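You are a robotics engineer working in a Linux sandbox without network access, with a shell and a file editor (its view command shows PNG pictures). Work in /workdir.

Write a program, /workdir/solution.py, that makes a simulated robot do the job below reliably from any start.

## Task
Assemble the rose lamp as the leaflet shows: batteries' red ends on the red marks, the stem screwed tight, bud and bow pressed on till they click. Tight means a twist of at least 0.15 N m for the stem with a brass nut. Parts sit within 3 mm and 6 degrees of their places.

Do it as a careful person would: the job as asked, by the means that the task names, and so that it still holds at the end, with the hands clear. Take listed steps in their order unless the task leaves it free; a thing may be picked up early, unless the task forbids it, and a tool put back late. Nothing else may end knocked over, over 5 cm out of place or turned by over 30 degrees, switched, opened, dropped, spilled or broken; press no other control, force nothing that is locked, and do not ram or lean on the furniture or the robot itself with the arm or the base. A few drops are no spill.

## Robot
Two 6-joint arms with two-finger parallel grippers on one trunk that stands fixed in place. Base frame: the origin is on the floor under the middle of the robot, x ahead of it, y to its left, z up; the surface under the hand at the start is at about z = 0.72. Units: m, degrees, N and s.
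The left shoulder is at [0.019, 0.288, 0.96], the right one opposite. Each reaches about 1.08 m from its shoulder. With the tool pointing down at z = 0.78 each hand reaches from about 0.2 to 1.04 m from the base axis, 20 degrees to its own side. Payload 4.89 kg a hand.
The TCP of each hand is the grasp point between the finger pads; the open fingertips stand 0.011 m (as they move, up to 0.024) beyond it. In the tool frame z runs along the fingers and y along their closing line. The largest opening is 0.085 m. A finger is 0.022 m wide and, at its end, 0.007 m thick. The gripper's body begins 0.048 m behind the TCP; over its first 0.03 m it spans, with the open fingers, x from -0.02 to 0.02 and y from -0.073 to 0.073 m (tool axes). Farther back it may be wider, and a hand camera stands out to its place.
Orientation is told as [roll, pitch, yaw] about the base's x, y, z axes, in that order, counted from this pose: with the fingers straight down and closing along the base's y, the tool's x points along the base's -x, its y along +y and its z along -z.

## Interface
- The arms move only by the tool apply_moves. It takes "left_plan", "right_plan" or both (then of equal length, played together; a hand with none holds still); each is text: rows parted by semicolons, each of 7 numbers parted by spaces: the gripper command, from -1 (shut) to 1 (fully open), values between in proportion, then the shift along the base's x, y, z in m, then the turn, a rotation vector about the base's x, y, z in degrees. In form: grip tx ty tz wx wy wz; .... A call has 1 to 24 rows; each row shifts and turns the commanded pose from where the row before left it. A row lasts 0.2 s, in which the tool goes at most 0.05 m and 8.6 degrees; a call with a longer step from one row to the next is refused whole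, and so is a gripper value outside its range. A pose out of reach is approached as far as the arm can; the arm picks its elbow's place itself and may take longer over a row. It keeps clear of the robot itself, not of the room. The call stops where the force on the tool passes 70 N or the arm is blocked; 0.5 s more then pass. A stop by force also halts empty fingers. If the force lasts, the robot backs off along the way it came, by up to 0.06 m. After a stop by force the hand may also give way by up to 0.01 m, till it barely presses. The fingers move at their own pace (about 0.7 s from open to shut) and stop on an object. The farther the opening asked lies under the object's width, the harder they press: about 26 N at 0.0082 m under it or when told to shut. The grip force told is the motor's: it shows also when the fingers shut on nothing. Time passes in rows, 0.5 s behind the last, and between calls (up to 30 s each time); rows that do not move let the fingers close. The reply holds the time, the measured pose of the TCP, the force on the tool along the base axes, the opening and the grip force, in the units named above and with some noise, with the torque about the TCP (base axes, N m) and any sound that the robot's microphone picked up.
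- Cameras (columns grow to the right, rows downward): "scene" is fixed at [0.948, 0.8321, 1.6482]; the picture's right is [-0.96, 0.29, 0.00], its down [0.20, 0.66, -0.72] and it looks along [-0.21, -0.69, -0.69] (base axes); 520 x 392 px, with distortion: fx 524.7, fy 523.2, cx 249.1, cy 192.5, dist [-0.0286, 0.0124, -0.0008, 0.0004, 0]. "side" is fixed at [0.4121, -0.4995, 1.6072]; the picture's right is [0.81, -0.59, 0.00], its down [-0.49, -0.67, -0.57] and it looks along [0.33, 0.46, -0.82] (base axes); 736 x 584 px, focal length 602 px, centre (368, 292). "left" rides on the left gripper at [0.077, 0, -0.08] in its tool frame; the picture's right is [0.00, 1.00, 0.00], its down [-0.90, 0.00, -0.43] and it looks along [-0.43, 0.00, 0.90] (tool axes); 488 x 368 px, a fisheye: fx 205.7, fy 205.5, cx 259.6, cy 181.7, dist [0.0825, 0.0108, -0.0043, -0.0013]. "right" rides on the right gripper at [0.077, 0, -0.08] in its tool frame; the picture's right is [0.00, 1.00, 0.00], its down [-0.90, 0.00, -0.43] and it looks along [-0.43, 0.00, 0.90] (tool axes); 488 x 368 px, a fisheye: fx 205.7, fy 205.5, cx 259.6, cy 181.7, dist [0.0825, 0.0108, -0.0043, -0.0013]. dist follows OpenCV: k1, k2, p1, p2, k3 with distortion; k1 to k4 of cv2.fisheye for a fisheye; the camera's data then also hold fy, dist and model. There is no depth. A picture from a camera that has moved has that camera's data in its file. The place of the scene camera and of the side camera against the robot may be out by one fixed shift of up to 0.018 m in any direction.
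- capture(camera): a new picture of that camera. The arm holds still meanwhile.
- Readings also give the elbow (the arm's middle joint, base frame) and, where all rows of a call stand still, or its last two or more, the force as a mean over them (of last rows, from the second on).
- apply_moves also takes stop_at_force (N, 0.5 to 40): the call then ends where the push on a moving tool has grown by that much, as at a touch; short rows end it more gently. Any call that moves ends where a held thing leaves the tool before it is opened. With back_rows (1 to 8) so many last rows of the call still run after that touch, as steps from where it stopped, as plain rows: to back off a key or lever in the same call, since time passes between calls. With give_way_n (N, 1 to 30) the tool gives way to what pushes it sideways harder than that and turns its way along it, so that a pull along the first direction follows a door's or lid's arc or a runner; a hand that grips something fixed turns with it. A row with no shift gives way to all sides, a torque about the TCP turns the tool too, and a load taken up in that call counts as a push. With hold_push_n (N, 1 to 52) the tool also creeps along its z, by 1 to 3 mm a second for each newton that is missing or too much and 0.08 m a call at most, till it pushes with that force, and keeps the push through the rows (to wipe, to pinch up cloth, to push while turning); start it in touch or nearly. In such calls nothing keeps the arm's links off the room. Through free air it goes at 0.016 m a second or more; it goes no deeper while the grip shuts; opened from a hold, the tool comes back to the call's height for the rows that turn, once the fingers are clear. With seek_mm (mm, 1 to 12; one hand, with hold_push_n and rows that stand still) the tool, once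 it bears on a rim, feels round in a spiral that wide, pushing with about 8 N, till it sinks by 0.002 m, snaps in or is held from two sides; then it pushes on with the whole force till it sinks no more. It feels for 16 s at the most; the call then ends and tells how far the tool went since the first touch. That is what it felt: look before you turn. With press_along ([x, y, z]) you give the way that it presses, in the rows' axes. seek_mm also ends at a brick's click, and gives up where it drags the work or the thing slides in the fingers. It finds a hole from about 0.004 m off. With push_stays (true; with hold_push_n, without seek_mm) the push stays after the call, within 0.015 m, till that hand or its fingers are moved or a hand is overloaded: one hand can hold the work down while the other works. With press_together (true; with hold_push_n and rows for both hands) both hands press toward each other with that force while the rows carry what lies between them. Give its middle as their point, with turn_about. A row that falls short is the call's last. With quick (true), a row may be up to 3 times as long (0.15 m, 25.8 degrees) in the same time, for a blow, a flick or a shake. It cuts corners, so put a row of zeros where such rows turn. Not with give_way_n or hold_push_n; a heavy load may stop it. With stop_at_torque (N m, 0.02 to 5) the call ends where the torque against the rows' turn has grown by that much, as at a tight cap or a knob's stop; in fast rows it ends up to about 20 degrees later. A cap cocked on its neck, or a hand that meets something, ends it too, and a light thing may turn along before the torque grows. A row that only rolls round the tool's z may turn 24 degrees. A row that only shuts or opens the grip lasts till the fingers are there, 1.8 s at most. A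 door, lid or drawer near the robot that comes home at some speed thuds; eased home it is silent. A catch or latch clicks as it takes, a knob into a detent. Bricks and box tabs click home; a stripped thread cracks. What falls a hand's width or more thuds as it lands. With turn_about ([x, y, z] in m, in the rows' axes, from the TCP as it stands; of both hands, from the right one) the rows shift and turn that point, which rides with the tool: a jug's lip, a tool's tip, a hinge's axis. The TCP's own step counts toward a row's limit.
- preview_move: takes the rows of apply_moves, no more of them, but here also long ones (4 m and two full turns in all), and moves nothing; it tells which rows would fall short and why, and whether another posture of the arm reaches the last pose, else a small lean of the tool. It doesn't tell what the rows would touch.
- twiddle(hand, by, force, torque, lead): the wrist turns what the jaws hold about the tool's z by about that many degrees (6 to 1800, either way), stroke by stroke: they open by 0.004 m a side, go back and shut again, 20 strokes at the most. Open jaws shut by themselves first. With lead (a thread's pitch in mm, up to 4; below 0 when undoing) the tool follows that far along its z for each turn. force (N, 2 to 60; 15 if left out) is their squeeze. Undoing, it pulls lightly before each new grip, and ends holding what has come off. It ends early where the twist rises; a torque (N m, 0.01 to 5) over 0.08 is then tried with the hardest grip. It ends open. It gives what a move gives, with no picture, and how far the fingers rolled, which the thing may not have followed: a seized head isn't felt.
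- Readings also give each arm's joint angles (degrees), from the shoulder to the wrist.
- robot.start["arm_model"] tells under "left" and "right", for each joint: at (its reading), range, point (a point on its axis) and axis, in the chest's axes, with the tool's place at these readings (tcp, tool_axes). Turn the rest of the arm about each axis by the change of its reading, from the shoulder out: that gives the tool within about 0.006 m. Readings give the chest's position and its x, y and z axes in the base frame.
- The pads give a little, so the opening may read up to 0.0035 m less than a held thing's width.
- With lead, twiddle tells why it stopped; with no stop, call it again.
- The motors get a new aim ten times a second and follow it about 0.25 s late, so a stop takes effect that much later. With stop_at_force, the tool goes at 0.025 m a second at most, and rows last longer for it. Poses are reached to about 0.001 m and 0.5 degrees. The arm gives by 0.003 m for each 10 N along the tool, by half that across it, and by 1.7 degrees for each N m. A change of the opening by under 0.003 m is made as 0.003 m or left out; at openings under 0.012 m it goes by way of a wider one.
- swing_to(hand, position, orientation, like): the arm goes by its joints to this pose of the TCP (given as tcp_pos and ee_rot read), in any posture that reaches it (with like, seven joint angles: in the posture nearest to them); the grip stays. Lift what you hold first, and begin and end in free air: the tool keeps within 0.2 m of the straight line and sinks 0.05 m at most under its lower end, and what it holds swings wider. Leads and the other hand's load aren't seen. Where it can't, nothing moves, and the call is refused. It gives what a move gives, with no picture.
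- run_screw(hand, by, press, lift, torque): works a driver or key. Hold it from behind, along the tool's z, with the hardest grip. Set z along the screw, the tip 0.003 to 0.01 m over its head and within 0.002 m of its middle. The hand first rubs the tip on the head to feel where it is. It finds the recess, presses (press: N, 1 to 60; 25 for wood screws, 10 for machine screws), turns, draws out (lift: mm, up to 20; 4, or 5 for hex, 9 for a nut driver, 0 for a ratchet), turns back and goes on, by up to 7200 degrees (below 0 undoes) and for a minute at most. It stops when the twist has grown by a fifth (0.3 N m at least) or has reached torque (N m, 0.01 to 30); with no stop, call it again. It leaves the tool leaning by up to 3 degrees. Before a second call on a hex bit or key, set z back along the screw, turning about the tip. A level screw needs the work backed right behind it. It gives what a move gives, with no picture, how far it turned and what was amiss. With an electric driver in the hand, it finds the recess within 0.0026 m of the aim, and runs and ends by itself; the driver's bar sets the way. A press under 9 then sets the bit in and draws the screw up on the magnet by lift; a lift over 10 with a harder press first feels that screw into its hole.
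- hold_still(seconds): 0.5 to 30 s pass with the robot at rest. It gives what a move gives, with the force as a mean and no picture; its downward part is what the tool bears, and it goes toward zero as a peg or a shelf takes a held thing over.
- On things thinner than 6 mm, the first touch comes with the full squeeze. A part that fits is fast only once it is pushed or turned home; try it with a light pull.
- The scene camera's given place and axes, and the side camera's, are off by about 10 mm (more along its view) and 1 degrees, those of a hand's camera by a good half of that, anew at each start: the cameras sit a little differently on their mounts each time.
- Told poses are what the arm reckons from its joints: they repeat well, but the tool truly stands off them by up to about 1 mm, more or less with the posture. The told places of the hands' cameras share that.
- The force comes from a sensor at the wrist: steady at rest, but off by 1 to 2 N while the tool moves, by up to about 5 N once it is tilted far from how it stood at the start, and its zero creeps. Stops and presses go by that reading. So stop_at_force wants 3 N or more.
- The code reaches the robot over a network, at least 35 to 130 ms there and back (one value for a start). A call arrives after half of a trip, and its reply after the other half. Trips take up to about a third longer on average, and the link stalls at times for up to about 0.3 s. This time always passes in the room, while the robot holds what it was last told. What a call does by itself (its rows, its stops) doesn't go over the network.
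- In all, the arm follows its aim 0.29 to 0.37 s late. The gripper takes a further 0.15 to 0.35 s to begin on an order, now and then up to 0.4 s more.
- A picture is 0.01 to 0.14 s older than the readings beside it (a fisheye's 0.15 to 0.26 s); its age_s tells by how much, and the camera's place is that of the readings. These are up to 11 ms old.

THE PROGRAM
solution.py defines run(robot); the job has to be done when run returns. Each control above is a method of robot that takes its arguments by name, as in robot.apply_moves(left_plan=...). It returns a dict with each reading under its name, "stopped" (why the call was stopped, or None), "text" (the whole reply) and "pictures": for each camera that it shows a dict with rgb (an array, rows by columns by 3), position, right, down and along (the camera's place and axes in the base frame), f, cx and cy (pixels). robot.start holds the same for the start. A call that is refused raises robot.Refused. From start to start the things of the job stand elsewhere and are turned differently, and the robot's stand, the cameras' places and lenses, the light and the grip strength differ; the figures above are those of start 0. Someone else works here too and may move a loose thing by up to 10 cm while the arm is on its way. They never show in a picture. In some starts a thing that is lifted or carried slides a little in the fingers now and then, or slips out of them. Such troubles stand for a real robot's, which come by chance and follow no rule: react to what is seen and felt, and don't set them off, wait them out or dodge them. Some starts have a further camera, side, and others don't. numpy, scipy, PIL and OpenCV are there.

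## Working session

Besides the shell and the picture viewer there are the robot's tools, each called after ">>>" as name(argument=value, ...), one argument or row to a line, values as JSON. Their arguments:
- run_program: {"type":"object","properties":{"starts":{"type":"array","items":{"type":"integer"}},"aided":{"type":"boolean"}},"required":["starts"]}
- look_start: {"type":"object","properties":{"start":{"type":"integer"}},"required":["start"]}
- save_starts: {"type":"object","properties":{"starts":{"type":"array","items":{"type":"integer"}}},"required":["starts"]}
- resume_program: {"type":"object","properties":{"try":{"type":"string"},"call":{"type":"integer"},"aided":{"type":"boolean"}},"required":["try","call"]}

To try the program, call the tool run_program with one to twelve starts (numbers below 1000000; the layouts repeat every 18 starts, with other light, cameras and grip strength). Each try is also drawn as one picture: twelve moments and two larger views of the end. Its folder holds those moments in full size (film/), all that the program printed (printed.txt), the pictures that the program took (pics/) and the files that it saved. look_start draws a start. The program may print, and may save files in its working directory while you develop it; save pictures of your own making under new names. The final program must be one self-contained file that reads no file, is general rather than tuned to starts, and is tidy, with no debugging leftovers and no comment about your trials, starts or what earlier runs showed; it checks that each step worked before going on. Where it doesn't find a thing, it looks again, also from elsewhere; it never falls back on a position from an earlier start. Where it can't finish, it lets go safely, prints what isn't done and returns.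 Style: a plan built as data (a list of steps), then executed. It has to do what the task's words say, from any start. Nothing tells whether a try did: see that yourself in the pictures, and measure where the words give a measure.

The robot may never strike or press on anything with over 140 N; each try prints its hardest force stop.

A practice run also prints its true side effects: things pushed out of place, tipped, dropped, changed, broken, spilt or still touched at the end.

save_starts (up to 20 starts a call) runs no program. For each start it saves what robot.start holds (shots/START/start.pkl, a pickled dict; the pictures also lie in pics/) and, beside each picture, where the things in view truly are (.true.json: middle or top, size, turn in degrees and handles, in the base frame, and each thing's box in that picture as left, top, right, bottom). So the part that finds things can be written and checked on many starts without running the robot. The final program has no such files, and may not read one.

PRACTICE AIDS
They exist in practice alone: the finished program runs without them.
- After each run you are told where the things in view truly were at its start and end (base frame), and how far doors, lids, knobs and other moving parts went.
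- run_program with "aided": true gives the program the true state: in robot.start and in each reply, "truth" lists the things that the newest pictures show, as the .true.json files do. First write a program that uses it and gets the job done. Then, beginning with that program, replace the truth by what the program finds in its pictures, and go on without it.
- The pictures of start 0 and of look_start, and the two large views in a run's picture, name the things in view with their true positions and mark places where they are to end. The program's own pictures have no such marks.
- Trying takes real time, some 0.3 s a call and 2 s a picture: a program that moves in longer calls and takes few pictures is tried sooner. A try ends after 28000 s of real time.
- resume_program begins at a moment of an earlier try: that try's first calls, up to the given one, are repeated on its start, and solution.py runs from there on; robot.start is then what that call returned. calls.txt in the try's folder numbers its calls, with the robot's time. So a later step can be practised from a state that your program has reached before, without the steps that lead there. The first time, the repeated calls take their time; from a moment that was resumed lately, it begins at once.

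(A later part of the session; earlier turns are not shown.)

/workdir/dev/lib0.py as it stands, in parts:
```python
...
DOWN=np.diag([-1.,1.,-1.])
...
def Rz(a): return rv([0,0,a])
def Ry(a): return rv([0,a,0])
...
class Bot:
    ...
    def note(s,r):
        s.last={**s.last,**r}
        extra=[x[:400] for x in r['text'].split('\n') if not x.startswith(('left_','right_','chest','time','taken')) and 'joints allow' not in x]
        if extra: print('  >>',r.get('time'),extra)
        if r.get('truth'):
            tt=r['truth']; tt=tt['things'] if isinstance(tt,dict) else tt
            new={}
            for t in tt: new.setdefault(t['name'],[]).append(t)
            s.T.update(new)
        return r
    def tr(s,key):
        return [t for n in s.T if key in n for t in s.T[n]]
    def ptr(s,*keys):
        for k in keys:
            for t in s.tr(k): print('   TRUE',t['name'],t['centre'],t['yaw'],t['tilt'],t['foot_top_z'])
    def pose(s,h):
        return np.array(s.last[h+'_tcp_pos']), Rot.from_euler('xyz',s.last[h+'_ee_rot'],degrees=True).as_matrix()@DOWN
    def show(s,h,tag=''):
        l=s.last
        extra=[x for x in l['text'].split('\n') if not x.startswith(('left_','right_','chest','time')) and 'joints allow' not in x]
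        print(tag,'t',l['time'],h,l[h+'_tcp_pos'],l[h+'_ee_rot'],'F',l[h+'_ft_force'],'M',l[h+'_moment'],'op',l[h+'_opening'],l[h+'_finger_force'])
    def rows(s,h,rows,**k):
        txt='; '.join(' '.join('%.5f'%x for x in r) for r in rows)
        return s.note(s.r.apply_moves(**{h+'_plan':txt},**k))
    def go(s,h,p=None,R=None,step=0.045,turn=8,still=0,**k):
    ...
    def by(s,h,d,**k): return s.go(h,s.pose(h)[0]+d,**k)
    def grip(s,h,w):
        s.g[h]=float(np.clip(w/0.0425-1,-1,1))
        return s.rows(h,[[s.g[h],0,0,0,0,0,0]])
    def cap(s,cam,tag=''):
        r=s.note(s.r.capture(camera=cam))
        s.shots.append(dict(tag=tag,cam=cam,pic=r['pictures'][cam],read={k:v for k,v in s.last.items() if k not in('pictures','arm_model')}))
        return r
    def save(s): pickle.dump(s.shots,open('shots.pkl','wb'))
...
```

```bash
cd /workdir && cat dev/cal.py && cat tr.py mont.py sh.py && python3 tr.py 2 && cat runs/013_start2/calls.txt | tail -40
```

```text
import numpy as np, cv2, pickle, itertools, time
from scipy.spatial.transform import Rotation as Rot
from scipy.optimize import least_squares
DOWN=np.diag([-1.,1.,-1.])
def rays(p,uv,df=0,dc=(0,0),dk=0):
    x=(uv[:,0]-p['cx']-dc[0])/(p['f']*(1+df)); y=(uv[:,1]-p['cy']-dc[1])/(p['fy']*(1+df))
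    r=np.hypot(x,y)+1e-12; k=np.array(p['dist'])+[dk,0,0,0]; t=r.copy()
    for _ in range(6):
        t2=t*t; t-=(t*(1+t2*(k[0]+t2*(k[1]+t2*(k[2]+t2*k[3]))))-r)/(1+t2*(3*k[0]+t2*(5*k[1]+t2*(7*k[2]+t2*9*k[3]))))
    return np.c_[x/r*np.sin(t),y/r*np.sin(t),np.cos(t)]
def campose(p):
    R=np.c_[p['right'],p['down'],p['along']]; u,_,v=np.linalg.svd(R); return np.array(p['position']),u@v
def toolpose(s):
    h=s['cam']; return np.array(s['read'][h+'_tcp_pos']),Rot.from_euler('xyz',s['read'][h+'_ee_rot'],degrees=True).as_matrix()@DOWN
def feats(p):
    g=cv2.cvtColor(p['rgb'],cv2.COLOR_RGB2GRAY)
    m=np.zeros(g.shape,np.uint8); cv2.circle(m,(int(p['cx']),int(p['cy'])),238,255,-1)
    dark=cv2.morphologyEx((g<32).astype(np.uint8),cv2.MORPH_OPEN,np.ones((7,7))); dark[:195]=0
    m[cv2.dilate(dark,np.ones((21,21)))>0]=0
    k,d=cv2.SIFT_create(contrastThreshold=0.02,enable_precise_upscale=True).detectAndCompute(g,m)
    ok=[i for i,x in enumerate(k) if x.size<9]
    return np.array([k[i].pt for i in ok]),d[ok]
def matches(S):
    F=[feats(s['pic']) for s in S]; M=[]
    for i,j in itertools.combinations(range(len(S)),2):
        mm=[a for a,b in cv2.BFMatcher().knnMatch(F[i][1],F[j][1],2) if a.distance<0.72*b.distance]
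        if np.linalg.norm(S[i]['pic']['position']-S[j]['pic']['position'])<0.02: continue
        M+=[(i,j,*F[i][0][a.queryIdx],*F[j][0][a.trainIdx]) for a in mm]
    return np.array(M)
def solve(S,M,intr=False):
    P=np.array([campose(s['pic'])[0] for s in S]); R=np.array([campose(s['pic'])[1] for s in S]); p=S[0]['pic']
    def res(x,M):
        I,J=M[:,0].astype(int),M[:,1].astype(int)
        k=dict(df=x[6]/100,dc=x[7:9],dk=x[9]/100) if intr else {}
        Rc=R@Rot.from_rotvec(x[3:6],degrees=True).as_matrix(); Pc=P+R@x[:3]/1000
        a=np.einsum('nij,nj->ni',Rc[I],rays(p,M[:,2:4],**k)); b=np.einsum('nij,nj->ni',Rc[J],rays(p,M[:,4:6],**k))
        t=Pc[J]-Pc[I]; na=np.cross(t,a); nb=np.cross(t,b)
        return 206*(na*b).sum(1)/np.sqrt((na**2).sum(1)+(nb**2).sum(1))
    x=np.zeros(10 if intr else 6)
    for th,fs in ((15,2),(3,0.5),(1,0.25)):
        Mi=M[abs(res(x,M))<th]; o=least_squares(res,x,args=(Mi,),loss='cauchy',f_scale=fs); x=o.x
    r=res(x,Mi); sd=np.sqrt(np.diag(np.linalg.inv(o.jac.T@o.jac)))*r.std()
    return x,sd,len(Mi),r.std()
if __name__=='__main__':
    np.set_printoptions(precision=3,suppress=True,linewidth=150)
    S=[s for s in pickle.load(open('runs/002_start13/shots.pkl','rb')) if s['cam']=='right'][:17]
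    for s in S[::3]:
        P,R=campose(s['pic']); p,T=toolpose(s); print(T.T@(P-p)*1000,Rot.from_matrix(T.T@R).as_rotvec(degrees=True))
    t=time.time(); M=matches(S); print(len(M),time.time()-t)
    print(solve(S,M)); print(solve(S,M,True))
    for sub in ([0,1,2,3,4,5,6,8],[7,8,9,10],[7,8,9,10,0,2]):
        print(sub,solve(S,M[np.isin(M[:,0],sub)&np.isin(M[:,1],sub)]))
class View:
    def __init__(s,p,x=np.zeros(6)):
        P,R=campose(p); s.p=p; s.rgb=p['rgb']; s.P=P+R@x[:3]/1000; s.R=R@Rot.from_rotvec(x[3:6],degrees=True).as_matrix()
    def rays(s,uv): return rays(s.p,np.array(uv,float).reshape(-1,2))@s.R.T
    def proj(s,X):
        c=(np.asarray(X)-s.P)@s.R; r=np.hypot(c[...,0],c[...,1])+1e-12; t=np.arctan2(r,c[...,2]); k=s.p['dist']; t2=t*t
        d=t*(1+t2*(k[0]+t2*(k[1]+t2*(k[2]+t2*k[3]))))/r
        return np.stack([s.p['cx']+s.p['f']*c[...,0]*d,s.p['cy']+s.p['fy']*c[...,1]*d],-1)
    def plane(s,c,u,v,half,res):
        a=np.arange(-half,half+res/2,res); X=np.array(c)+a[None,:,None]*np.array(u)+a[:,None,None]*np.array(v)
        m=s.proj(X).astype(np.float32); return cv2.remap(s.rgb,m[...,0],m[...,1],cv2.INTER_CUBIC)
def grid(im,half,res,step=0.01):
    im=im.copy(); o=im.copy(); n=int(half/step+1e-6)
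    for k in range(-n,n+1):
        i=int(round((k*step+half)/res)); c=(0,255,255) if k else (255,0,255)
        cv2.line(o,(i,0),(i,9999),c,1); cv2.line(o,(0,i),(9999,i),c,1)
    return cv2.addWeighted(im,0.7,o,0.3,0)
import json,glob,sys
def truth(s):
    T={}
    for f in sorted(glob.glob(f'shots/{s}/pics/*.true.json')):
        for t in json.load(open(f))['things']:
            T[(t['name'],tuple(t['centre']))]=t
    return [T[k] for k in sorted(T)]
if __name__=='__main__':
  for s in sys.argv[1:]:
    print('---',s)
    for t in truth(s):
        print('  ',t['name'][:26].ljust(26),t['centre'],t['size'],t['yaw'],t['tilt'],t['foot_top_z'],{k:v for k,v in t.items() if k not in('name','centre','size','yaw','tilt','foot_top_z','box')} or '')
import sys,pickle,numpy as np,cv2
def mont(ims,out,cols=3,scale=1.3,labels=None):
    ims=[cv2.resize(np.ascontiguousarray(i),None,fx=scale,fy=scale,interpolation=cv2.INTER_CUBIC if scale>1 else cv2.INTER_AREA) for i in ims]
    h=max(i.shape[0] for i in ims); w=max(i.shape[1] for i in ims)
    cols=min(cols,len(ims))
    W=np.zeros((h*((len(ims)+cols-1)//cols),w*cols,3),np.uint8)
    for k,i in enumerate(ims):
        if i.ndim==2: i=np.dstack([i]*3)
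        if labels: cv2.putText(i,str(labels[k]),(3,14),0,0.5,(255,255,0),1)
        W[k//cols*h:k//cols*h+i.shape[0],k%cols*w:k%cols*w+i.shape[1]]=i
    cv2.imwrite(out,W[...,::-1])
from mont import *
import glob
d=sorted(glob.glob(f'runs/{sys.argv[1]}*'))[-1]
S=pickle.load(open(d+'/shots.pkl','rb'))
idx=eval(sys.argv[2]) if len(sys.argv)>2 else range(len(S))
idx=[i for i in idx if i<len(S)]
crop=eval(sys.argv[3]) if len(sys.argv)>3 else (60,330,110,410)
sc=float(sys.argv[4]) if len(sys.argv)>4 else 1.3
ims=[S[i]['pic']['rgb'][crop[0]:crop[1],crop[2]:crop[3]] if S[i]['cam'] in('left','right') else cv2.resize(S[i]['pic']['rgb'],(crop[3]-crop[2],crop[1]-crop[0]),interpolation=cv2.INTER_AREA) for i in idx]
mont(ims,'v/a.png',int(1600/sc/(crop[3]-crop[2])),sc,[f"{i} {S[i]['tag']}" for i in idx])
--- 2
   clear dome                 [0.709, -0.353, 0.813] [0.107, 0.107, 0.186] 159.0 0 [0.72, 0.906] 
   cream light bud            [0.669, 0.09, 0.729] [0.018, 0.018, 0.044] -161.0 90 [0.719, 0.739] 
   gold grooved post          [0.785, 0.305, 0.812] [0.018, 0.018, 0.173] -180.0 0 [0.726, 0.899] 
   gold grooved post          [0.785, 0.385, 0.812] [0.018, 0.018, 0.173] -180.0 0 [0.726, 0.899] 
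   moss green cover           [0.861, -0.225, 0.729] [0.107, 0.107, 0.018] 90.0 0 [0.72, 0.738] 
   narrow pink petal cup      [0.896, 0.141, 0.739] [0.036, 0.036, 0.038] -63.0 0 [0.72, 0.758] 
   pale green calyx           [0.628, -0.048, 0.728] [0.044, 0.046, 0.015] 7.0 0 [0.72, 0.735] 
   purple rosette bow         [0.902, -0.354, 0.732] [0.046, 0.046, 0.025] -80.0 0 [0.72, 0.745] 
   round lamp base            [0.818, -0.086, 0.745] [0.124, 0.124, 0.05] -92.0 0 [0.72, 0.77] 
   sleeve with two leaves     [0.797, 0.04, 0.747] [0.082, 0.024, 0.034] 160.0 0 [0.73, 0.764] 
   stem with a brass nut      [0.84, 0.244, 0.729] [0.026, 0.026, 0.085] -100.0 98 [0.706, 0.751] 
   white battery with a red e [0.628, 0.011, 0.727] [0.05, 0.014, 0.014] -11.0 0 [0.72, 0.734] 
   white battery with a red e [0.751, -0.229, 0.727] [0.05, 0.014, 0.014] 37.0 0 [0.72, 0.734] 
   white name card            [0.67, 0.345, 0.745] [0.064, 0.003, 0.04] -90.0 0 [0.725, 0.765] 
   wide red petal cup         [0.739, 0.145, 0.747] [0.055, 0.055, 0.034] -42.0 0 [0.73, 0.764] 
   yellow posy                [0.73, 0.305, 0.754] [0.036, 0.034, 0.056] -90.0 0 [0.726, 0.782] 
168 417.1 s apply_moves
169 418.3 s apply_moves
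170 421.1 s apply_moves
171 421.1 s capture
172 421.2 s capture
173 422.7 s hold_still
174 424.0 s apply_moves
175 425.6 s apply_moves
176 427.7 s apply_moves
177 427.7 s capture
178 429.8 s apply_moves
179 429.9 s capture
180 432.0 s apply_moves
181 432.0 s capture
182 434.2 s apply_moves
183 434.2 s capture
184 436.3 s apply_moves
185 436.4 s capture
186 438.5 s apply_moves
187 438.5 s capture
188 440.6 s apply_moves
189 440.7 s capture
190 442.8 s apply_moves
191 442.9 s capture
192 445.0 s apply_moves
193 445.0 s capture
194 447.1 s apply_moves
195 447.2 s capture
196 449.3 s apply_moves
197 449.4 s capture
198 451.5 s apply_moves
199 451.5 s capture
200 453.6 s apply_moves
201 453.7 s capture
202 455.8 s apply_moves
203 455.9 s capture
204 458.0 s apply_moves
205 458.0 s capture
206 460.1 s apply_moves
207 460.2 s capture
```

View /workdir/start0/pics/000_side.png

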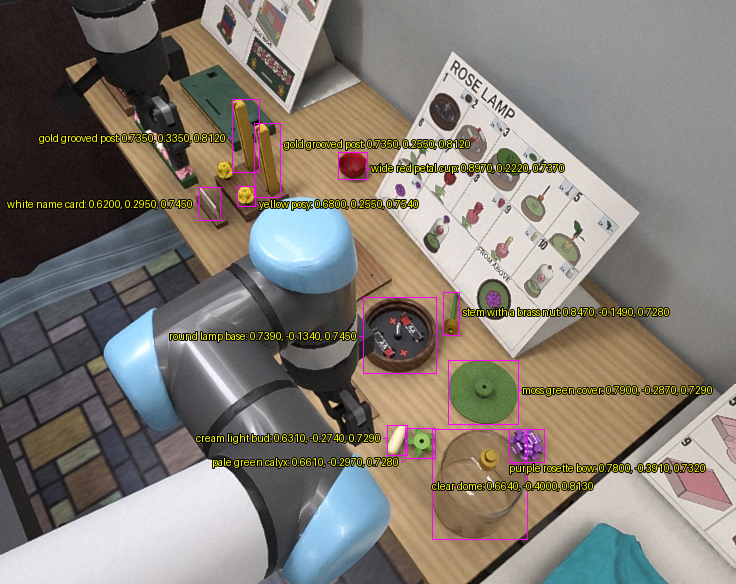

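```bash
cd /workdir && python3 -c "
import pickle
S=pickle.load(open('runs/002_start13/shots.pkl','rb'))
for i,s in enumerate(S): print(i,s['cam'],s['tag'])
"; python3 sh.py 002 'range(7,27)' '(0,368,0,488)' 0.8
```

```text
0 right 
1 right leaflet
2 right leaflet
3 right leaflet
4 right leaflet
5 right leaflet
6 right leaflet
7 right base
8 right base
9 right base
10 right base
11 right brass nut
12 side brass nut
13 right bud
14 side bud
15 right calyx
16 side calyx
17 right red petal
18 side red petal
19 right sleeve
20 side sleeve
21 right bow
22 side bow
23 right grip
24 right grip
25 right grip
26 right grip
```

View /workdir/v/a.png

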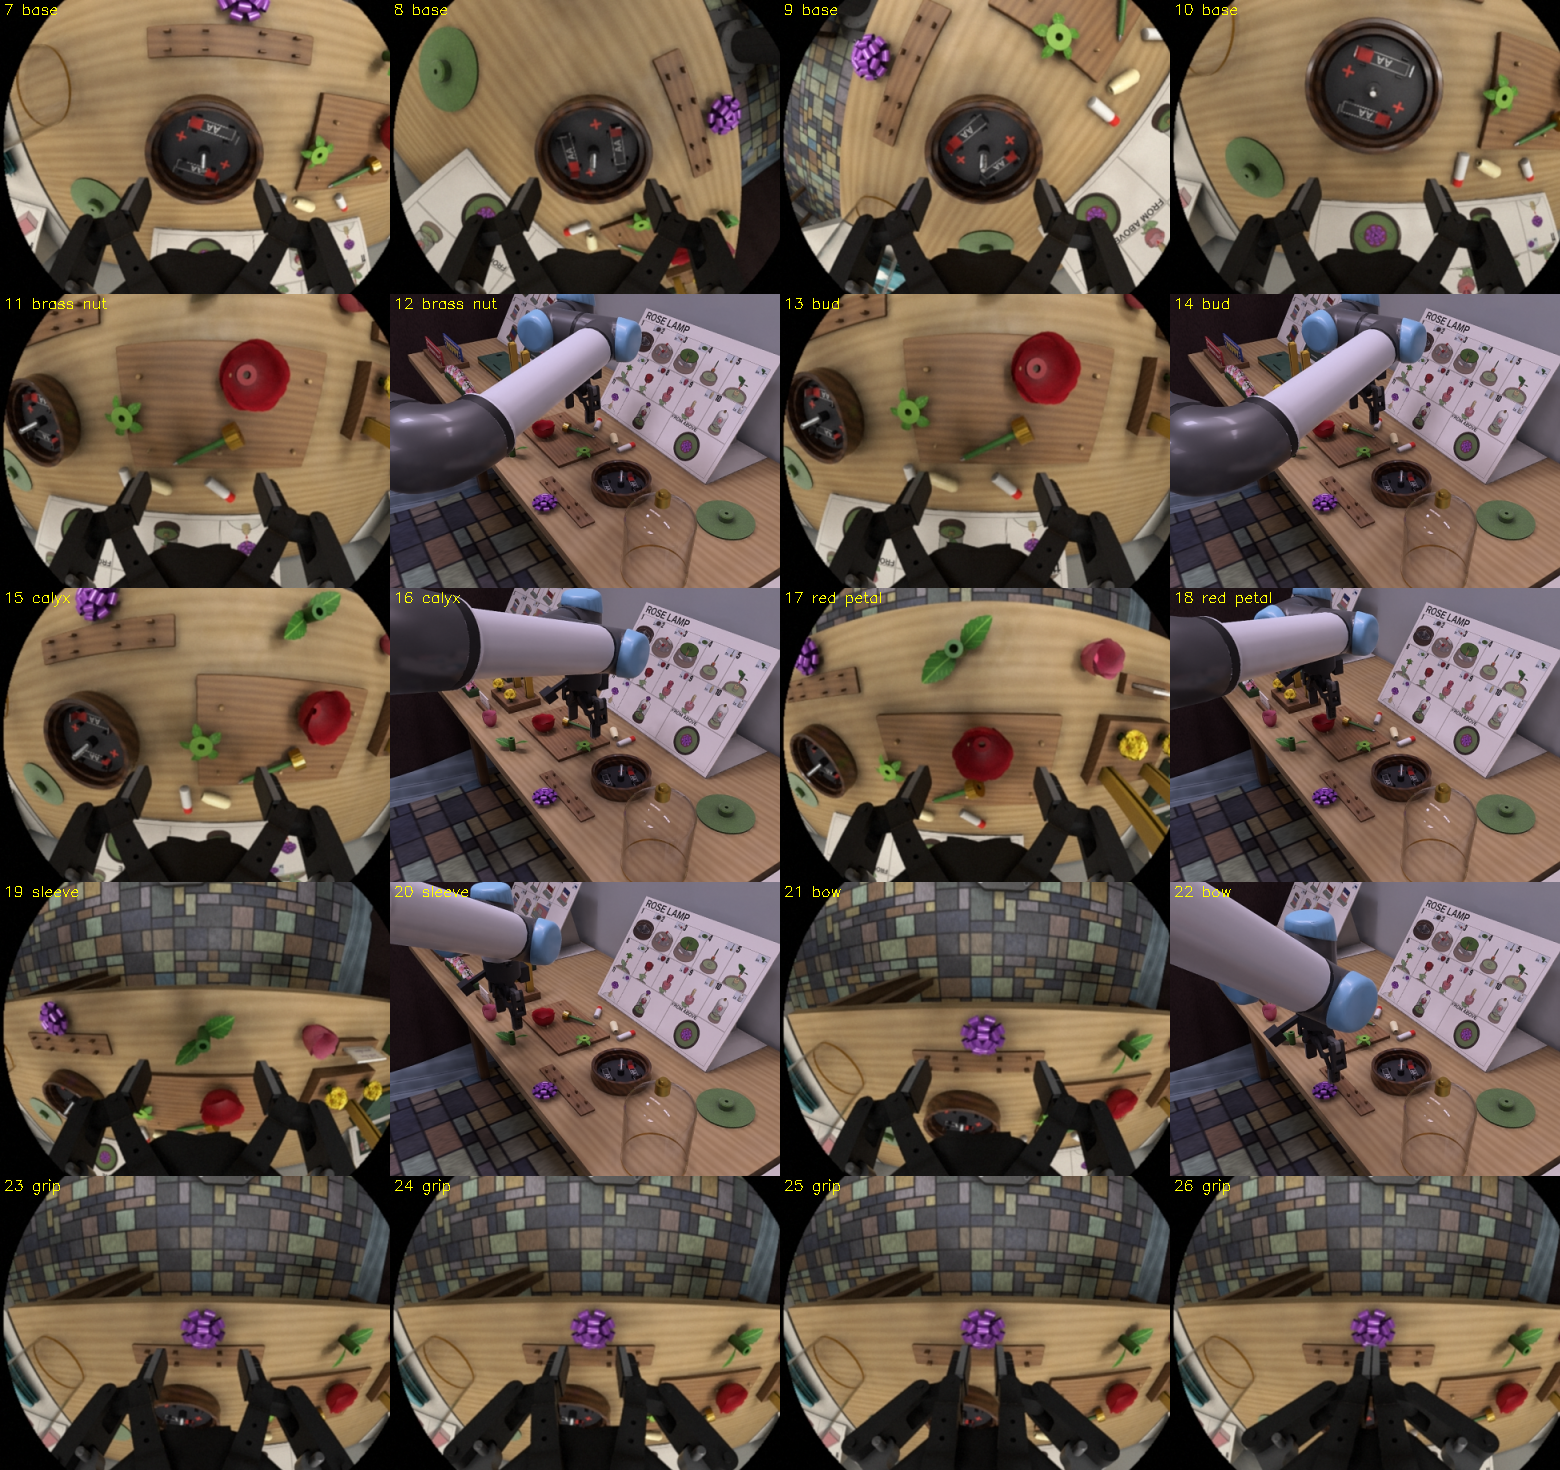

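```bash
cd /workdir && python3 sh.py 002 'range(1,7)' '(0,368,0,488)' 1.6 && python3 -c "
import cv2
a=cv2.imread('v/a.png'); cv2.imwrite('v/a.png',a[::-1,::-1])"
```

```text
(no output)
```

View /workdir/v/a.png

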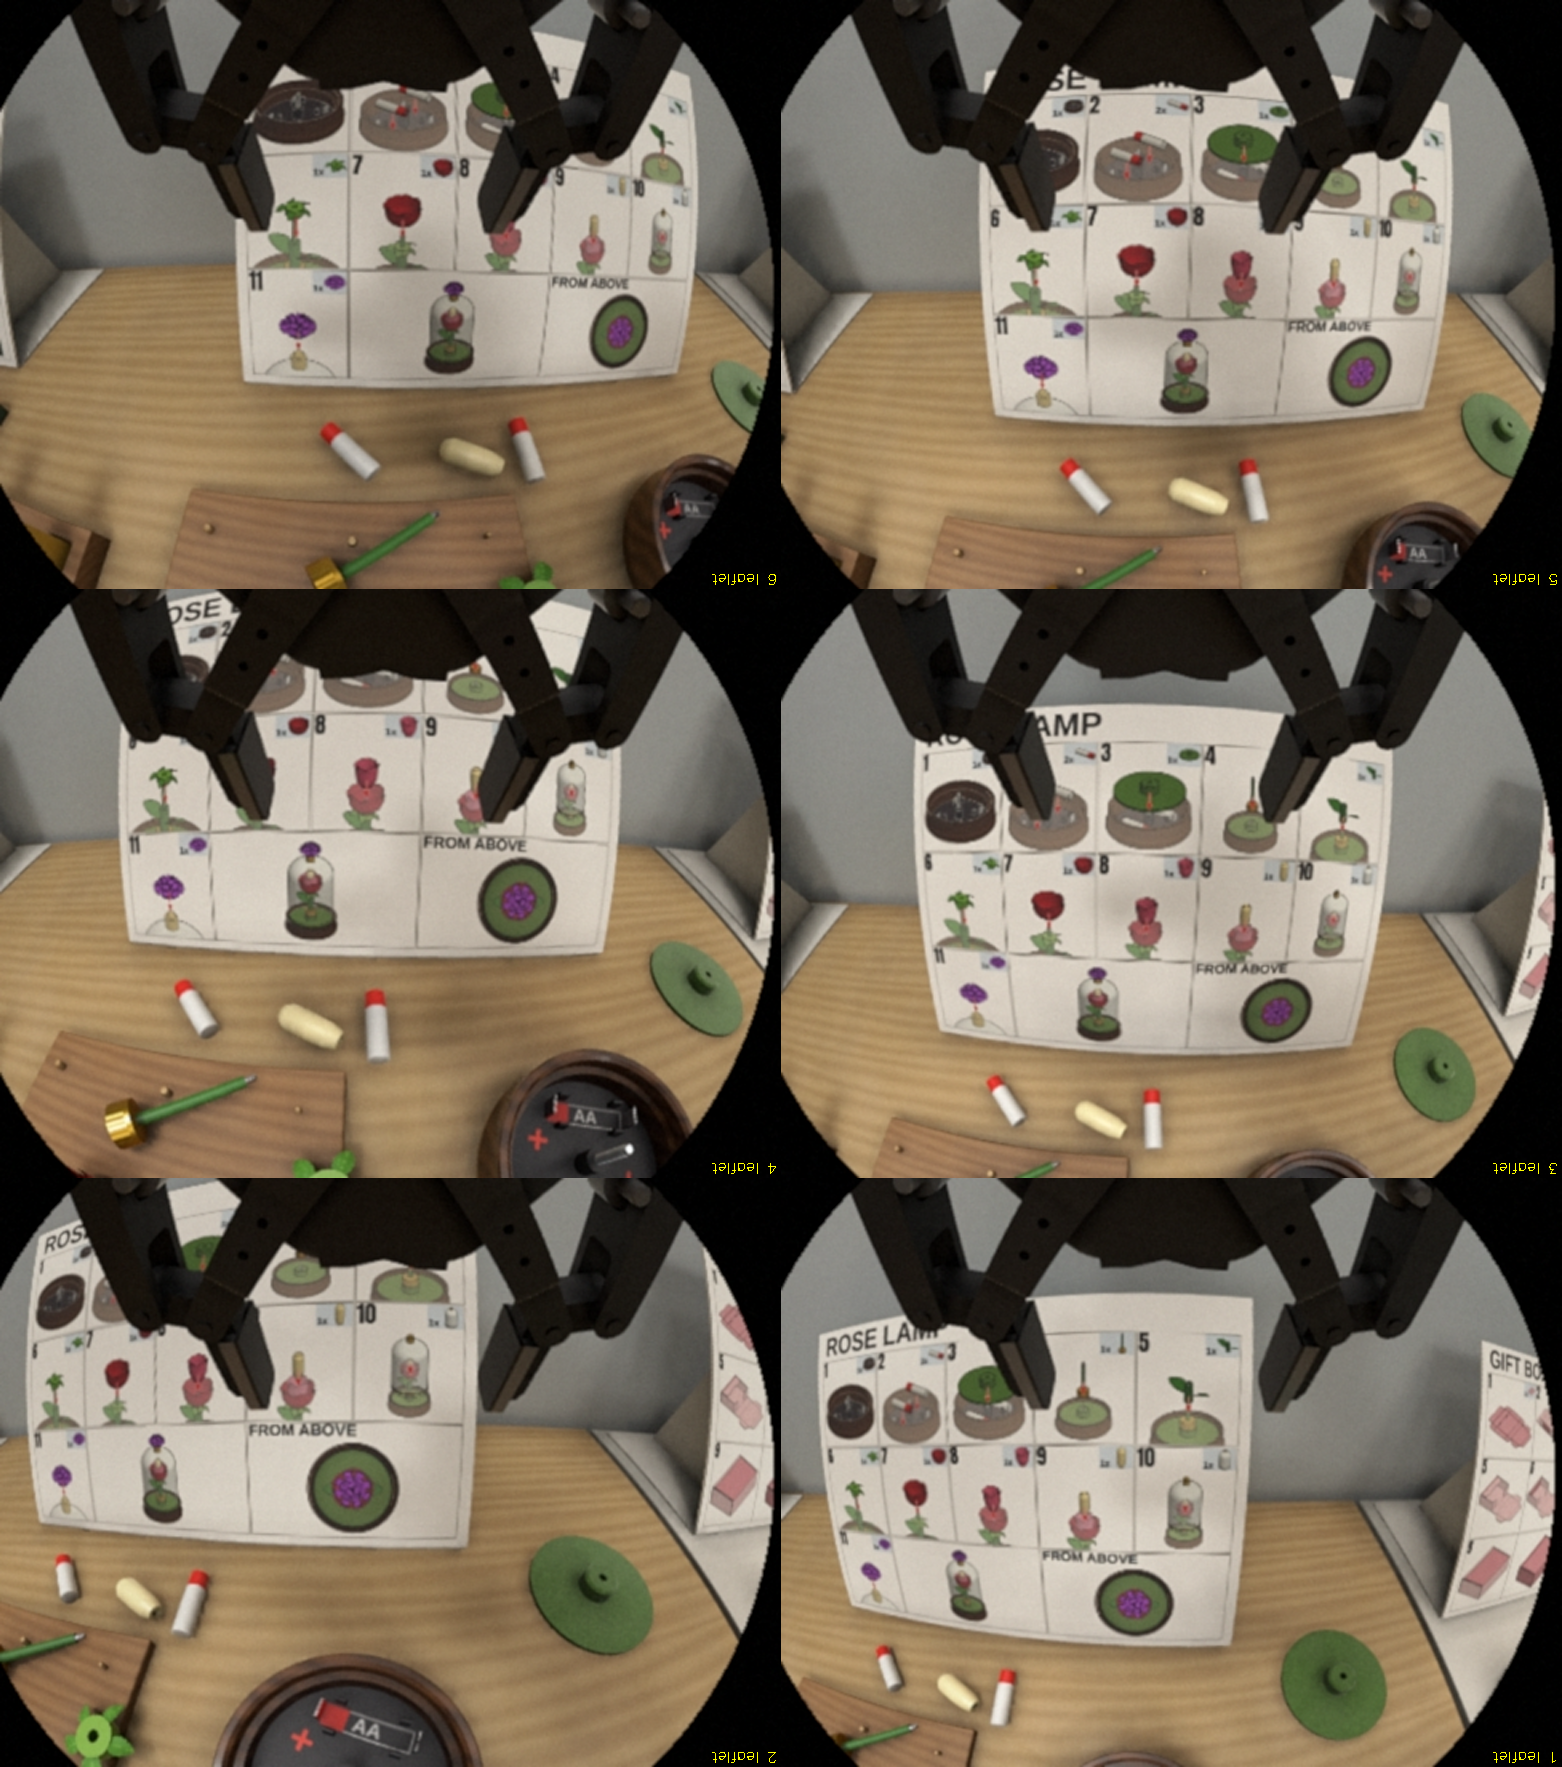

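```bash
cd /workdir && cat > dev/e10.py <<'EOF'
def run(robot):
  b=Bot(robot); h='right'
  try:
    b.cap(h); b.ptr('brass','lamp base')
    b.grip(h,0.04); b.by(h,[0,0,0.08])
    for k,press in enumerate((12,16,22)):
      c=np.array([*b.tr('lamp base')[0]['centre'][:2],0.770])
      if k==0: c[:2]=0.8183,-0.0858
      R=Rz(20)@Ry(-28)@DOWN
      p=c-R[:,2]*0.019
      if k==0: b.go(h,p+[0,0,0.1],R); b.go(h,p+[0,0,0.03],R)
      b.go(h,p,R,step=0.005,turn=4); b.show(h,'at')
      def ft():
        F=np.array(b.last['right_ft_force']); return F,np.array(b.last['right_moment'])+np.cross(b.pose(h)[0]-c,F)
      b.note(robot.hold_still(seconds=1)); F0,M0=ft()
      b.grip(h,0); b.show(h,'grip')
      b.rows(h,[[-1,0,0,0,0,0,0]]*8,hold_push_n=press,press_along=[0,0,-1]); b.show(h,'press')
      for i in range(3):
        b.rows(h,[[-1,0,0,0,0,0,-2]]*4+[[-1,0,0,0,0,0,0]]*5,turn_about=list(c-b.pose(h)[0]),hold_push_n=press,press_along=[0,0,-1]); F,M=ft()
        b.cap(h); print(i,np.round(F-F0,1),np.round(M-M0,2),b.last['right_ee_rot'],b.tr('brass')[0]['yaw'],b.tr('lamp base')[0]['yaw'],b.last['right_tcp_pos'][2])
      b.grip(h,0.04); b.cap(h); b.ptr('brass','lamp base')
  finally:
    b.save()
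EOF
cat dev/lib0.py dev/e10.py > solution.py
```

```text
(no output)
```

>>> resume_program(
  try="012_start2",
  call=165,
  aided=true,
)

```text
start 2: the program ran to its end; ended at 470 s after 41 calls; force stops 0; side effects: none; picture: runs/014_start2/film.png
truly, at the start (base frame, m): round lamp base middle [0.818, -0.086, 0.745], turned -92.0 degrees; white battery with a red end middle [0.751, -0.229, 0.727], turned 37.0 degrees; white battery with a red end middle [0.628, 0.011, 0.727], turned -11.0 degrees; moss green cover middle [0.861, -0.225, 0.729], turned 90.0 degrees; sleeve with two leaves middle [0.797, 0.04, 0.747], turned 160.0 degrees; pale green calyx middle [0.628, -0.048, 0.728], turned 7.0 degrees; wide red petal cup middle [0.739, 0.145, 0.747], turned -42.0 degrees; narrow pink petal cup middle [0.896, 0.141, 0.739], turned -63.0 degrees; clear dome middle [0.709, -0.353, 0.813], turned 159.0 degrees; stem with a brass nut middle [0.84, 0.244, 0.729], turned -100.0 degrees; cream light bud middle [0.669, 0.09, 0.729], turned -161.0 degrees; purple rosette bow middle [0.902, -0.354, 0.732], turned -80.0 degrees; gold grooved post middle [0.785, 0.305, 0.812], turned -180.0 degrees; yellow posy middle [0.73, 0.305, 0.754], turned -90.0 degrees; white name card middle [0.67, 0.345, 0.745], turned -90.0 degrees; gold grooved post middle [0.785, 0.385, 0.812], turned -180.0 degrees
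truly, at the end (base frame, m): round lamp base middle [0.823, -0.084, 0.745], turned -123.0 degrees; moss green cover middle [0.823, -0.085, 0.752], turned 59.0 degrees; sleeve with two leaves middle [0.797, 0.04, 0.747], turned 160.0 degrees; pale green calyx middle [0.628, -0.048, 0.728], turned 7.0 degrees; wide red petal cup middle [0.739, 0.145, 0.747], turned -42.0 degrees; narrow pink petal cup middle [0.896, 0.141, 0.739], turned -63.0 degrees; clear dome middle [0.709, -0.353, 0.813], turned 159.0 degrees; stem with a brass nut middle [0.823, -0.084, 0.803], turned 76.0 degrees; cream light bud middle [0.669, 0.09, 0.729], turned -161.0 degrees; purple rosette bow middle [0.902, -0.354, 0.732], turned -80.0 degrees; rose lamp leaflet middle [1.034, -0.01, 0.853], turned -90.0 degrees; white name card middle [0.67, 0.345, 0.745], turned -90.0 degrees; yellow posy middle [0.73, 0.305, 0.754], turned -90.0 degrees; gold grooved post middle [0.785, 0.305, 0.812], turned -180.0 degrees; yellow posy middle [0.73, 0.385, 0.754], turned -90.0 degrees; gold grooved post middle [0.785, 0.385, 0.812], turned -180.0 degrees
   TRUE stem with a brass nut [0.819, -0.086, 0.803] 94.0 0 [0.761, 0.846]
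   TRUE round lamp base [0.819, -0.086, 0.745] -118.0 0 [0.72, 0.77]
at t 420.4 right [0.8098, -0.0881, 0.7867] [0.1, -27.9, 20.0] F [1.2, -0.5, -0.9] M [0.07, 0.07, 0.05] op 0.04 0.0
grip t 423.2 right [0.8098, -0.0883, 0.7868] [0.0, -27.9, 20.0] F [0.4, 0.0, -0.5] M [-0.01, -0.04, 0.0] op 0.0253 26.2
press t 425.5 right [0.8098, -0.0883, 0.7867] [-0.1, -28.5, 20.1] F [-2.5, -1.4, 11.3] M [0.04, -0.14, 0.08] op 0.0253 26.8
0 [-3.2 -1.4 13.8] [-0.27 -0.05  0.08] [-0.1, -28.2, 12.3] 87.0 -118.0 0.7865
1 [-0.7  0.1 12.7] [-0.21 -0.01  0.17] [-0.1, -28.3, 4.4] 82.0 -118.0 0.7861
2 [-1.3  2.2 13.3] [-0.33 -0.07 -0.03] [0.2, -28.4, -3.8] 81.0 -118.0 0.7842
   TRUE stem with a brass nut [0.819, -0.085, 0.803] 81.0 0 [0.761, 0.846]
   TRUE round lamp base [0.819, -0.085, 0.745] -118.0 0 [0.72, 0.77]
at t 436.9 right [0.8104, -0.0885, 0.7794] [-0.4, -27.8, 19.8] F [0.2, 0.3, -1.0] M [-0.04, -0.07, -0.02] op 0.04 0.0
grip t 440.0 right [0.8099, -0.0884, 0.7806] [-0.8, -27.7, 19.9] F [0.6, -0.4, 1.3] M [-0.1, -0.16, 0.05] op 0.0256 26.6
press t 442.3 right [0.8098, -0.0884, 0.7805] [-0.8, -28.0, 19.8] F [-2.7, -1.0, 15.3] M [-0.17, -0.14, -0.03] op 0.0256 26.6
0 [-3.8 -1.  16.5] [-0.02  0.19  0.22] [-0.2, -28.1, 12.3] 80.0 -119.0 0.7806
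1 [-3.2 -1.1 17.3] [0.09 0.33 0.36] [-0.2, -28.1, 4.5] 79.0 -120.0 0.7802
2 [-3.   1.  17.8] [-0.15  0.04  0.25] [-0.2, -28.3, -3.7] 77.0 -122.0 0.7798
   TRUE stem with a brass nut [0.822, -0.084, 0.803] 77.0 0 [0.761, 0.846]
   TRUE round lamp base [0.822, -0.084, 0.745] -122.0 0 [0.72, 0.77]
at t 454.2 right [0.8138, -0.0882, 0.7777] [-0.4, -27.3, 19.3] F [0.5, 0.0, -0.5] M [-0.02, 0.01, -0.01] op 0.04 0.0
grip t 457.3 right [0.8137, -0.0881, 0.7778] [-0.3, -27.3, 19.8] F [0.0, 0.6, -0.5] M [-0.08, -0.05, -0.03] op 0.028 27.3
press t 459.6 right [0.8136, -0.0881, 0.7775] [-0.4, -28.2, 19.9] F [-4.5, -2.1, 22.0] M [0.12, -0.08, 0.08] op 0.028 26.9
0 [-3.3 -0.4 23.8] [-0.15  0.14  0.28] [0.0, -28.1, 12.0] 77.0 -122.0 0.773
1 [ 0.2 -1.8 23.5] [-0.05  0.29  0.24] [0.0, -28.2, 4.0] 77.0 -123.0 0.7731
2 [ 1.6  1.8 23.3] [-0.2   0.01  0.03] [0.0, -28.3, -4.3] 76.0 -123.0 0.7733
   TRUE stem with a brass nut [0.823, -0.084, 0.803] 76.0 0 [0.761, 0.846]
   TRUE round lamp base [0.823, -0.084, 0.745] -123.0 0 [0.72, 0.77]
```

```bash
cd /workdir && cat > dev/e11.py <<'EOF'
def run(robot):
  b=Bot(robot); h='right'
  try:
    b.cap(h); b.ptr('brass','lamp base')
    c=np.array([0.8186,-0.0858,0.770]); R=Rz(40)@DOWN
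    def ft(n=1):
        o=[]
        for _ in range(n):
            b.note(robot.hold_still(seconds=0.5)); o.append(b.last['right_ft_force']+b.last['right_moment'])
        return np.mean(o,0)
    for w in (0.034,0.012):
        b.grip(h,w); b.go(h,[*c[:2],0.806],R,still=2)
        for i in range(14):
            b.rows(h,[[b.g[h],0,0,-0.001,0,0,0]]+[[b.g[h],0,0,0,0,0,0]]*3); print(w,b.last['right_tcp_pos'][2],b.last['right_ft_force'][2],end=' | ')
            if b.last['right_ft_force'][2]>5: break
        print(); b.cap(h,'down'); b.cap('side')
        b.rows(h,[[b.g[h],0,0,0.001*(i+1),0,0,0]]+[[b.g[h],0,0,0,0,0,0]]*2)
    F0=ft(5)
    b.go(h,[*c[:2],0.801],R,still=2)
    for press in (15,25,35):
      b.rows(h,[[b.g[h],0,0,0,0,0,0]]*8,hold_push_n=press); b.show(h,'press')
      b.g[h]=-1; b.rows(h,[[-1,0,0,0,0,0,0]]*6,hold_push_n=press); b.show(h,'grip')
      for i in range(4):
        b.rows(h,[[-1,0,0,0,0,0,-2]]*3+[[-1,0,0,0,0,0,0]]*2,hold_push_n=press); F=ft(4)
        b.cap(h); print(i,np.round(F-F0,2),b.last['right_ee_rot'],b.tr('brass')[0]['yaw'],b.tr('lamp base')[0]['yaw'],b.last['right_tcp_pos'][2],b.last['right_opening'])
  finally:
    b.save()
EOF
cat dev/lib0.py dev/e11.py > solution.py
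```

```text
(no output)
```

>>> resume_program(
  try="012_start2",
  call=165,
  aided=true,
)

```text
start 2: the program ran to its end; ended at 551 s after 117 calls; force stops 0; side effects: rl stem is still touched; picture: runs/015_start2/film.png
truly, at the start (base frame, m): round lamp base middle [0.818, -0.086, 0.745], turned -92.0 degrees; white battery with a red end middle [0.751, -0.229, 0.727], turned 37.0 degrees; white battery with a red end middle [0.628, 0.011, 0.727], turned -11.0 degrees; moss green cover middle [0.861, -0.225, 0.729], turned 90.0 degrees; sleeve with two leaves middle [0.797, 0.04, 0.747], turned 160.0 degrees; pale green calyx middle [0.628, -0.048, 0.728], turned 7.0 degrees; wide red petal cup middle [0.739, 0.145, 0.747], turned -42.0 degrees; narrow pink petal cup middle [0.896, 0.141, 0.739], turned -63.0 degrees; clear dome middle [0.709, -0.353, 0.813], turned 159.0 degrees; stem with a brass nut middle [0.84, 0.244, 0.729], turned -100.0 degrees; cream light bud middle [0.669, 0.09, 0.729], turned -161.0 degrees; purple rosette bow middle [0.902, -0.354, 0.732], turned -80.0 degrees; gold grooved post middle [0.785, 0.305, 0.812], turned -180.0 degrees; yellow posy middle [0.73, 0.305, 0.754], turned -90.0 degrees; white name card middle [0.67, 0.345, 0.745], turned -90.0 degrees; gold grooved post middle [0.785, 0.385, 0.812], turned -180.0 degrees
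truly, at the end (base frame, m): round lamp base middle [0.821, -0.085, 0.745], turned -119.0 degrees; moss green cover middle [0.821, -0.086, 0.752], turned 62.0 degrees; sleeve with two leaves middle [0.797, 0.04, 0.747], turned 160.0 degrees; pale green calyx middle [0.628, -0.048, 0.728], turned 7.0 degrees; wide red petal cup middle [0.739, 0.145, 0.747], turned -42.0 degrees; narrow pink petal cup middle [0.896, 0.141, 0.739], turned -63.0 degrees; clear dome middle [0.709, -0.353, 0.813], turned 159.0 degrees; stem with a brass nut middle [0.82, -0.085, 0.803], turned 81.0 degrees; cream light bud middle [0.669, 0.09, 0.729], turned -161.0 degrees; purple rosette bow middle [0.902, -0.354, 0.732], turned -80.0 degrees; rose lamp leaflet middle [1.034, -0.01, 0.853], turned -90.0 degrees; white name card middle [0.67, 0.345, 0.745], turned -90.0 degrees; yellow posy middle [0.73, 0.305, 0.754], turned -90.0 degrees; gold grooved post middle [0.785, 0.305, 0.812], turned -180.0 degrees; yellow posy middle [0.73, 0.385, 0.754], turned -90.0 degrees; gold grooved post middle [0.785, 0.385, 0.812], turned -180.0 degrees
   TRUE stem with a brass nut [0.819, -0.086, 0.803] 94.0 0 [0.761, 0.846]
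   TRUE round lamp base [0.819, -0.086, 0.745] -118.0 0 [0.72, 0.77]
0.034 0.805 0.0 | 0.034 0.8042 0.1 | 0.034 0.8032 0.8 | 0.034 0.8023 0.6 | 0.034 0.8013 0.5 | 0.034 0.8003 0.3 | 0.034 0.7994 0.6 | 0.034 0.7982 0.6 | 0.034 0.7976 2.3 | 0.034 0.7976 3.3 | 0.034 0.7976 5.2 | 
0.012 0.8051 0.1 | 0.012 0.8041 0.1 | 0.012 0.8032 0.0 | 0.012 0.8022 -0.1 | 0.012 0.8012 0.2 | 0.012 0.8003 0.4 | 0.012 0.7993 0.2 | 0.012 0.7985 0.8 | 0.012 0.7984 2.6 | 0.012 0.7983 4.7 | 0.012 0.7983 6.6 | 
press t 464.4 right [0.8192, -0.0865, 0.7982] [-0.2, -0.1, 39.9] F [-3.5, -1.4, 15.7] M [-0.06, 0.21, -0.02] op 0.012 0.4
grip t 471.1 right [0.8192, -0.086, 0.7982] [-0.2, -0.3, 39.9] F [-1.2, 0.7, 14.9] M [-0.03, 0.15, 0.01] op 0.0067 10.5
0 [-2.07  1.06 14.51 -0.09  0.03  0.05] [-0.3, -0.3, 34.3] 91.0 -118.0 0.7981 0.0067
1 [-1.6   1.57 14.34 -0.14  0.07  0.06] [-0.2, -0.4, 27.9] 90.0 -118.0 0.7981 0.0067
2 [-1.900e+00  7.600e-01  1.544e+01  2.000e-02  1.000e-02  4.000e-02] [-0.3, -0.1, 22.1] 90.0 -118.0 0.7982 0.0067
3 [-1.9   0.76 14.46 -0.09  0.04  0.05] [0.1, -0.2, 15.9] 89.0 -118.0 0.7981 0.0067
press t 497.3 right [0.8195, -0.0861, 0.798] [0.0, -0.3, 15.9] F [-2.0, -1.2, 23.9] M [-0.1, 0.16, 0.03] op 0.0067 10.4
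grip t 499.2 right [0.8196, -0.0861, 0.798] [0.0, -0.3, 15.9] F [-2.6, -1.5, 25.8] M [-0.09, 0.15, 0.03] op 0.0067 10.8
0 [-2.2  -1.44 23.56 -0.05  0.06  0.08] [0.0, -0.4, 10.3] 87.0 -119.0 0.798 0.0067
1 [-2.6  -0.86 25.61 -0.14  0.06  0.09] [-0.1, -0.3, 4.0] 85.0 -119.0 0.7979 0.0067
2 [-2.77 -0.93 25.16 -0.17  0.04  0.08] [0.2, -0.4, -1.7] 85.0 -119.0 0.7979 0.0067
3 [-1.97 -0.84 23.76 -0.15  0.05  0.06] [0.0, -0.3, -8.0] 85.0 -119.0 0.7979 0.0067
press t 525.4 right [0.8205, -0.086, 0.7978] [0.1, -0.4, -8.0] F [-3.5, -0.2, 36.9] M [-0.12, 0.19, 0.01] op 0.0067 10.9
grip t 527.3 right [0.8206, -0.086, 0.7978] [0.1, -0.4, -8.1] F [-3.0, -0.6, 34.7] M [-0.04, 0.16, 0.0] op 0.0067 10.9
0 [-2.92  0.06 34.76 -0.11  0.13  0.11] [0.1, -0.4, -14.0] 83.0 -119.0 0.7978 0.0067
1 [-0.82 -1.56 35.33 -0.06  0.2   0.1 ] [0.2, -0.4, -19.9] 83.0 -119.0 0.7978 0.0067
2 [-1.25 -0.78 34.48 -0.15  0.06  0.1 ] [0.3, -0.4, -26.1] 82.0 -119.0 0.7978 0.0067
3 [-1.07 -0.98 34.31 -0.13  0.06  0.11] [0.3, -0.4, -31.9] 81.0 -119.0 0.7978 0.0067
```

```bash
cd /workdir && cat > dev/e12.py <<'EOF'
np.set_printoptions(suppress=True,precision=3,linewidth=200)
def run(robot):
  b=Bot(robot); h='right'
  try:
    b.cap(h); b.ptr('brass','lamp base')
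    c=np.array([0.8186,-0.0858,0.7725]); R=Rz(20)@DOWN
    def ft(n=1):
        o=[]
        for _ in range(n):
            b.note(robot.hold_still(seconds=0.5)); F=np.array(b.last['right_ft_force']); o.append([*F,*(b.last['right_moment']+np.cross(b.pose(h)[0]-c,F))])
        return np.array(o)
    b.grip(h,0.034)
    for dx in (-24,-20,-16,-12,-6,6,12,16,20,24):
        p=c-R[:,0]*dx/1000
        b.go(h,[*p[:2],0.802],R,still=2); r=b.by(h,[0,0,-0.018],step=0.001,stop_at_force=3); print(dx,b.last['right_tcp_pos'][2],bool(r['stopped']),end=' | ')
        b.go(h,[*p[:2],0.802],R)
    print()
    for k in range(3):
      R=Rz(30)@Ry(-15)@DOWN; up=np.sign(R[2,0])
      p=c-R[:,2]*0.023+R[:,0]*up*0.004
      b.go(h,p+[0,0,0.006],R,still=2); F0=ft(12).mean(0)
      b.by(h,[0,0,-0.012],step=0.001,stop_at_force=3); b.show(h,'touch'); print('planned',p)
      b.rows(h,[[b.g[h],0,0,-0.002,0,0,0]]*5+[[b.g[h],0,0,0,0,0,0]]*2); b.show(h,'press')
      b.grip(h,0); b.show(h,'grip'); b.cap(h); b.cap('side')
      for i in range(3):
        b.rows(h,[[-1,0,0,0,0,0,-3]]*4,turn_about=list(c-b.pose(h)[0])); F=ft(8)-F0
        b.cap(h); print(i,F.mean(0),F[:,5].round(2),b.last['right_ee_rot'][2],b.tr('brass')[0]['yaw']-b.tr('lamp base')[0]['yaw'],b.last['right_opening'])
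      b.grip(h,0.034); b.rows(h,[[b.g[h],0,0,0.014,0,0,0]]+[[b.g[h],0,0,0,0,0,0]]*2)
  finally:
    b.save()
EOF
sed -i "s/if extra: print('  >>',r.get('time'),extra)/if extra: print('  >>',r.get('time'),str(extra)[:160])/" dev/lib0.py; cat dev/lib0.py dev/e12.py > solution.py
```

```text
(no output)
```

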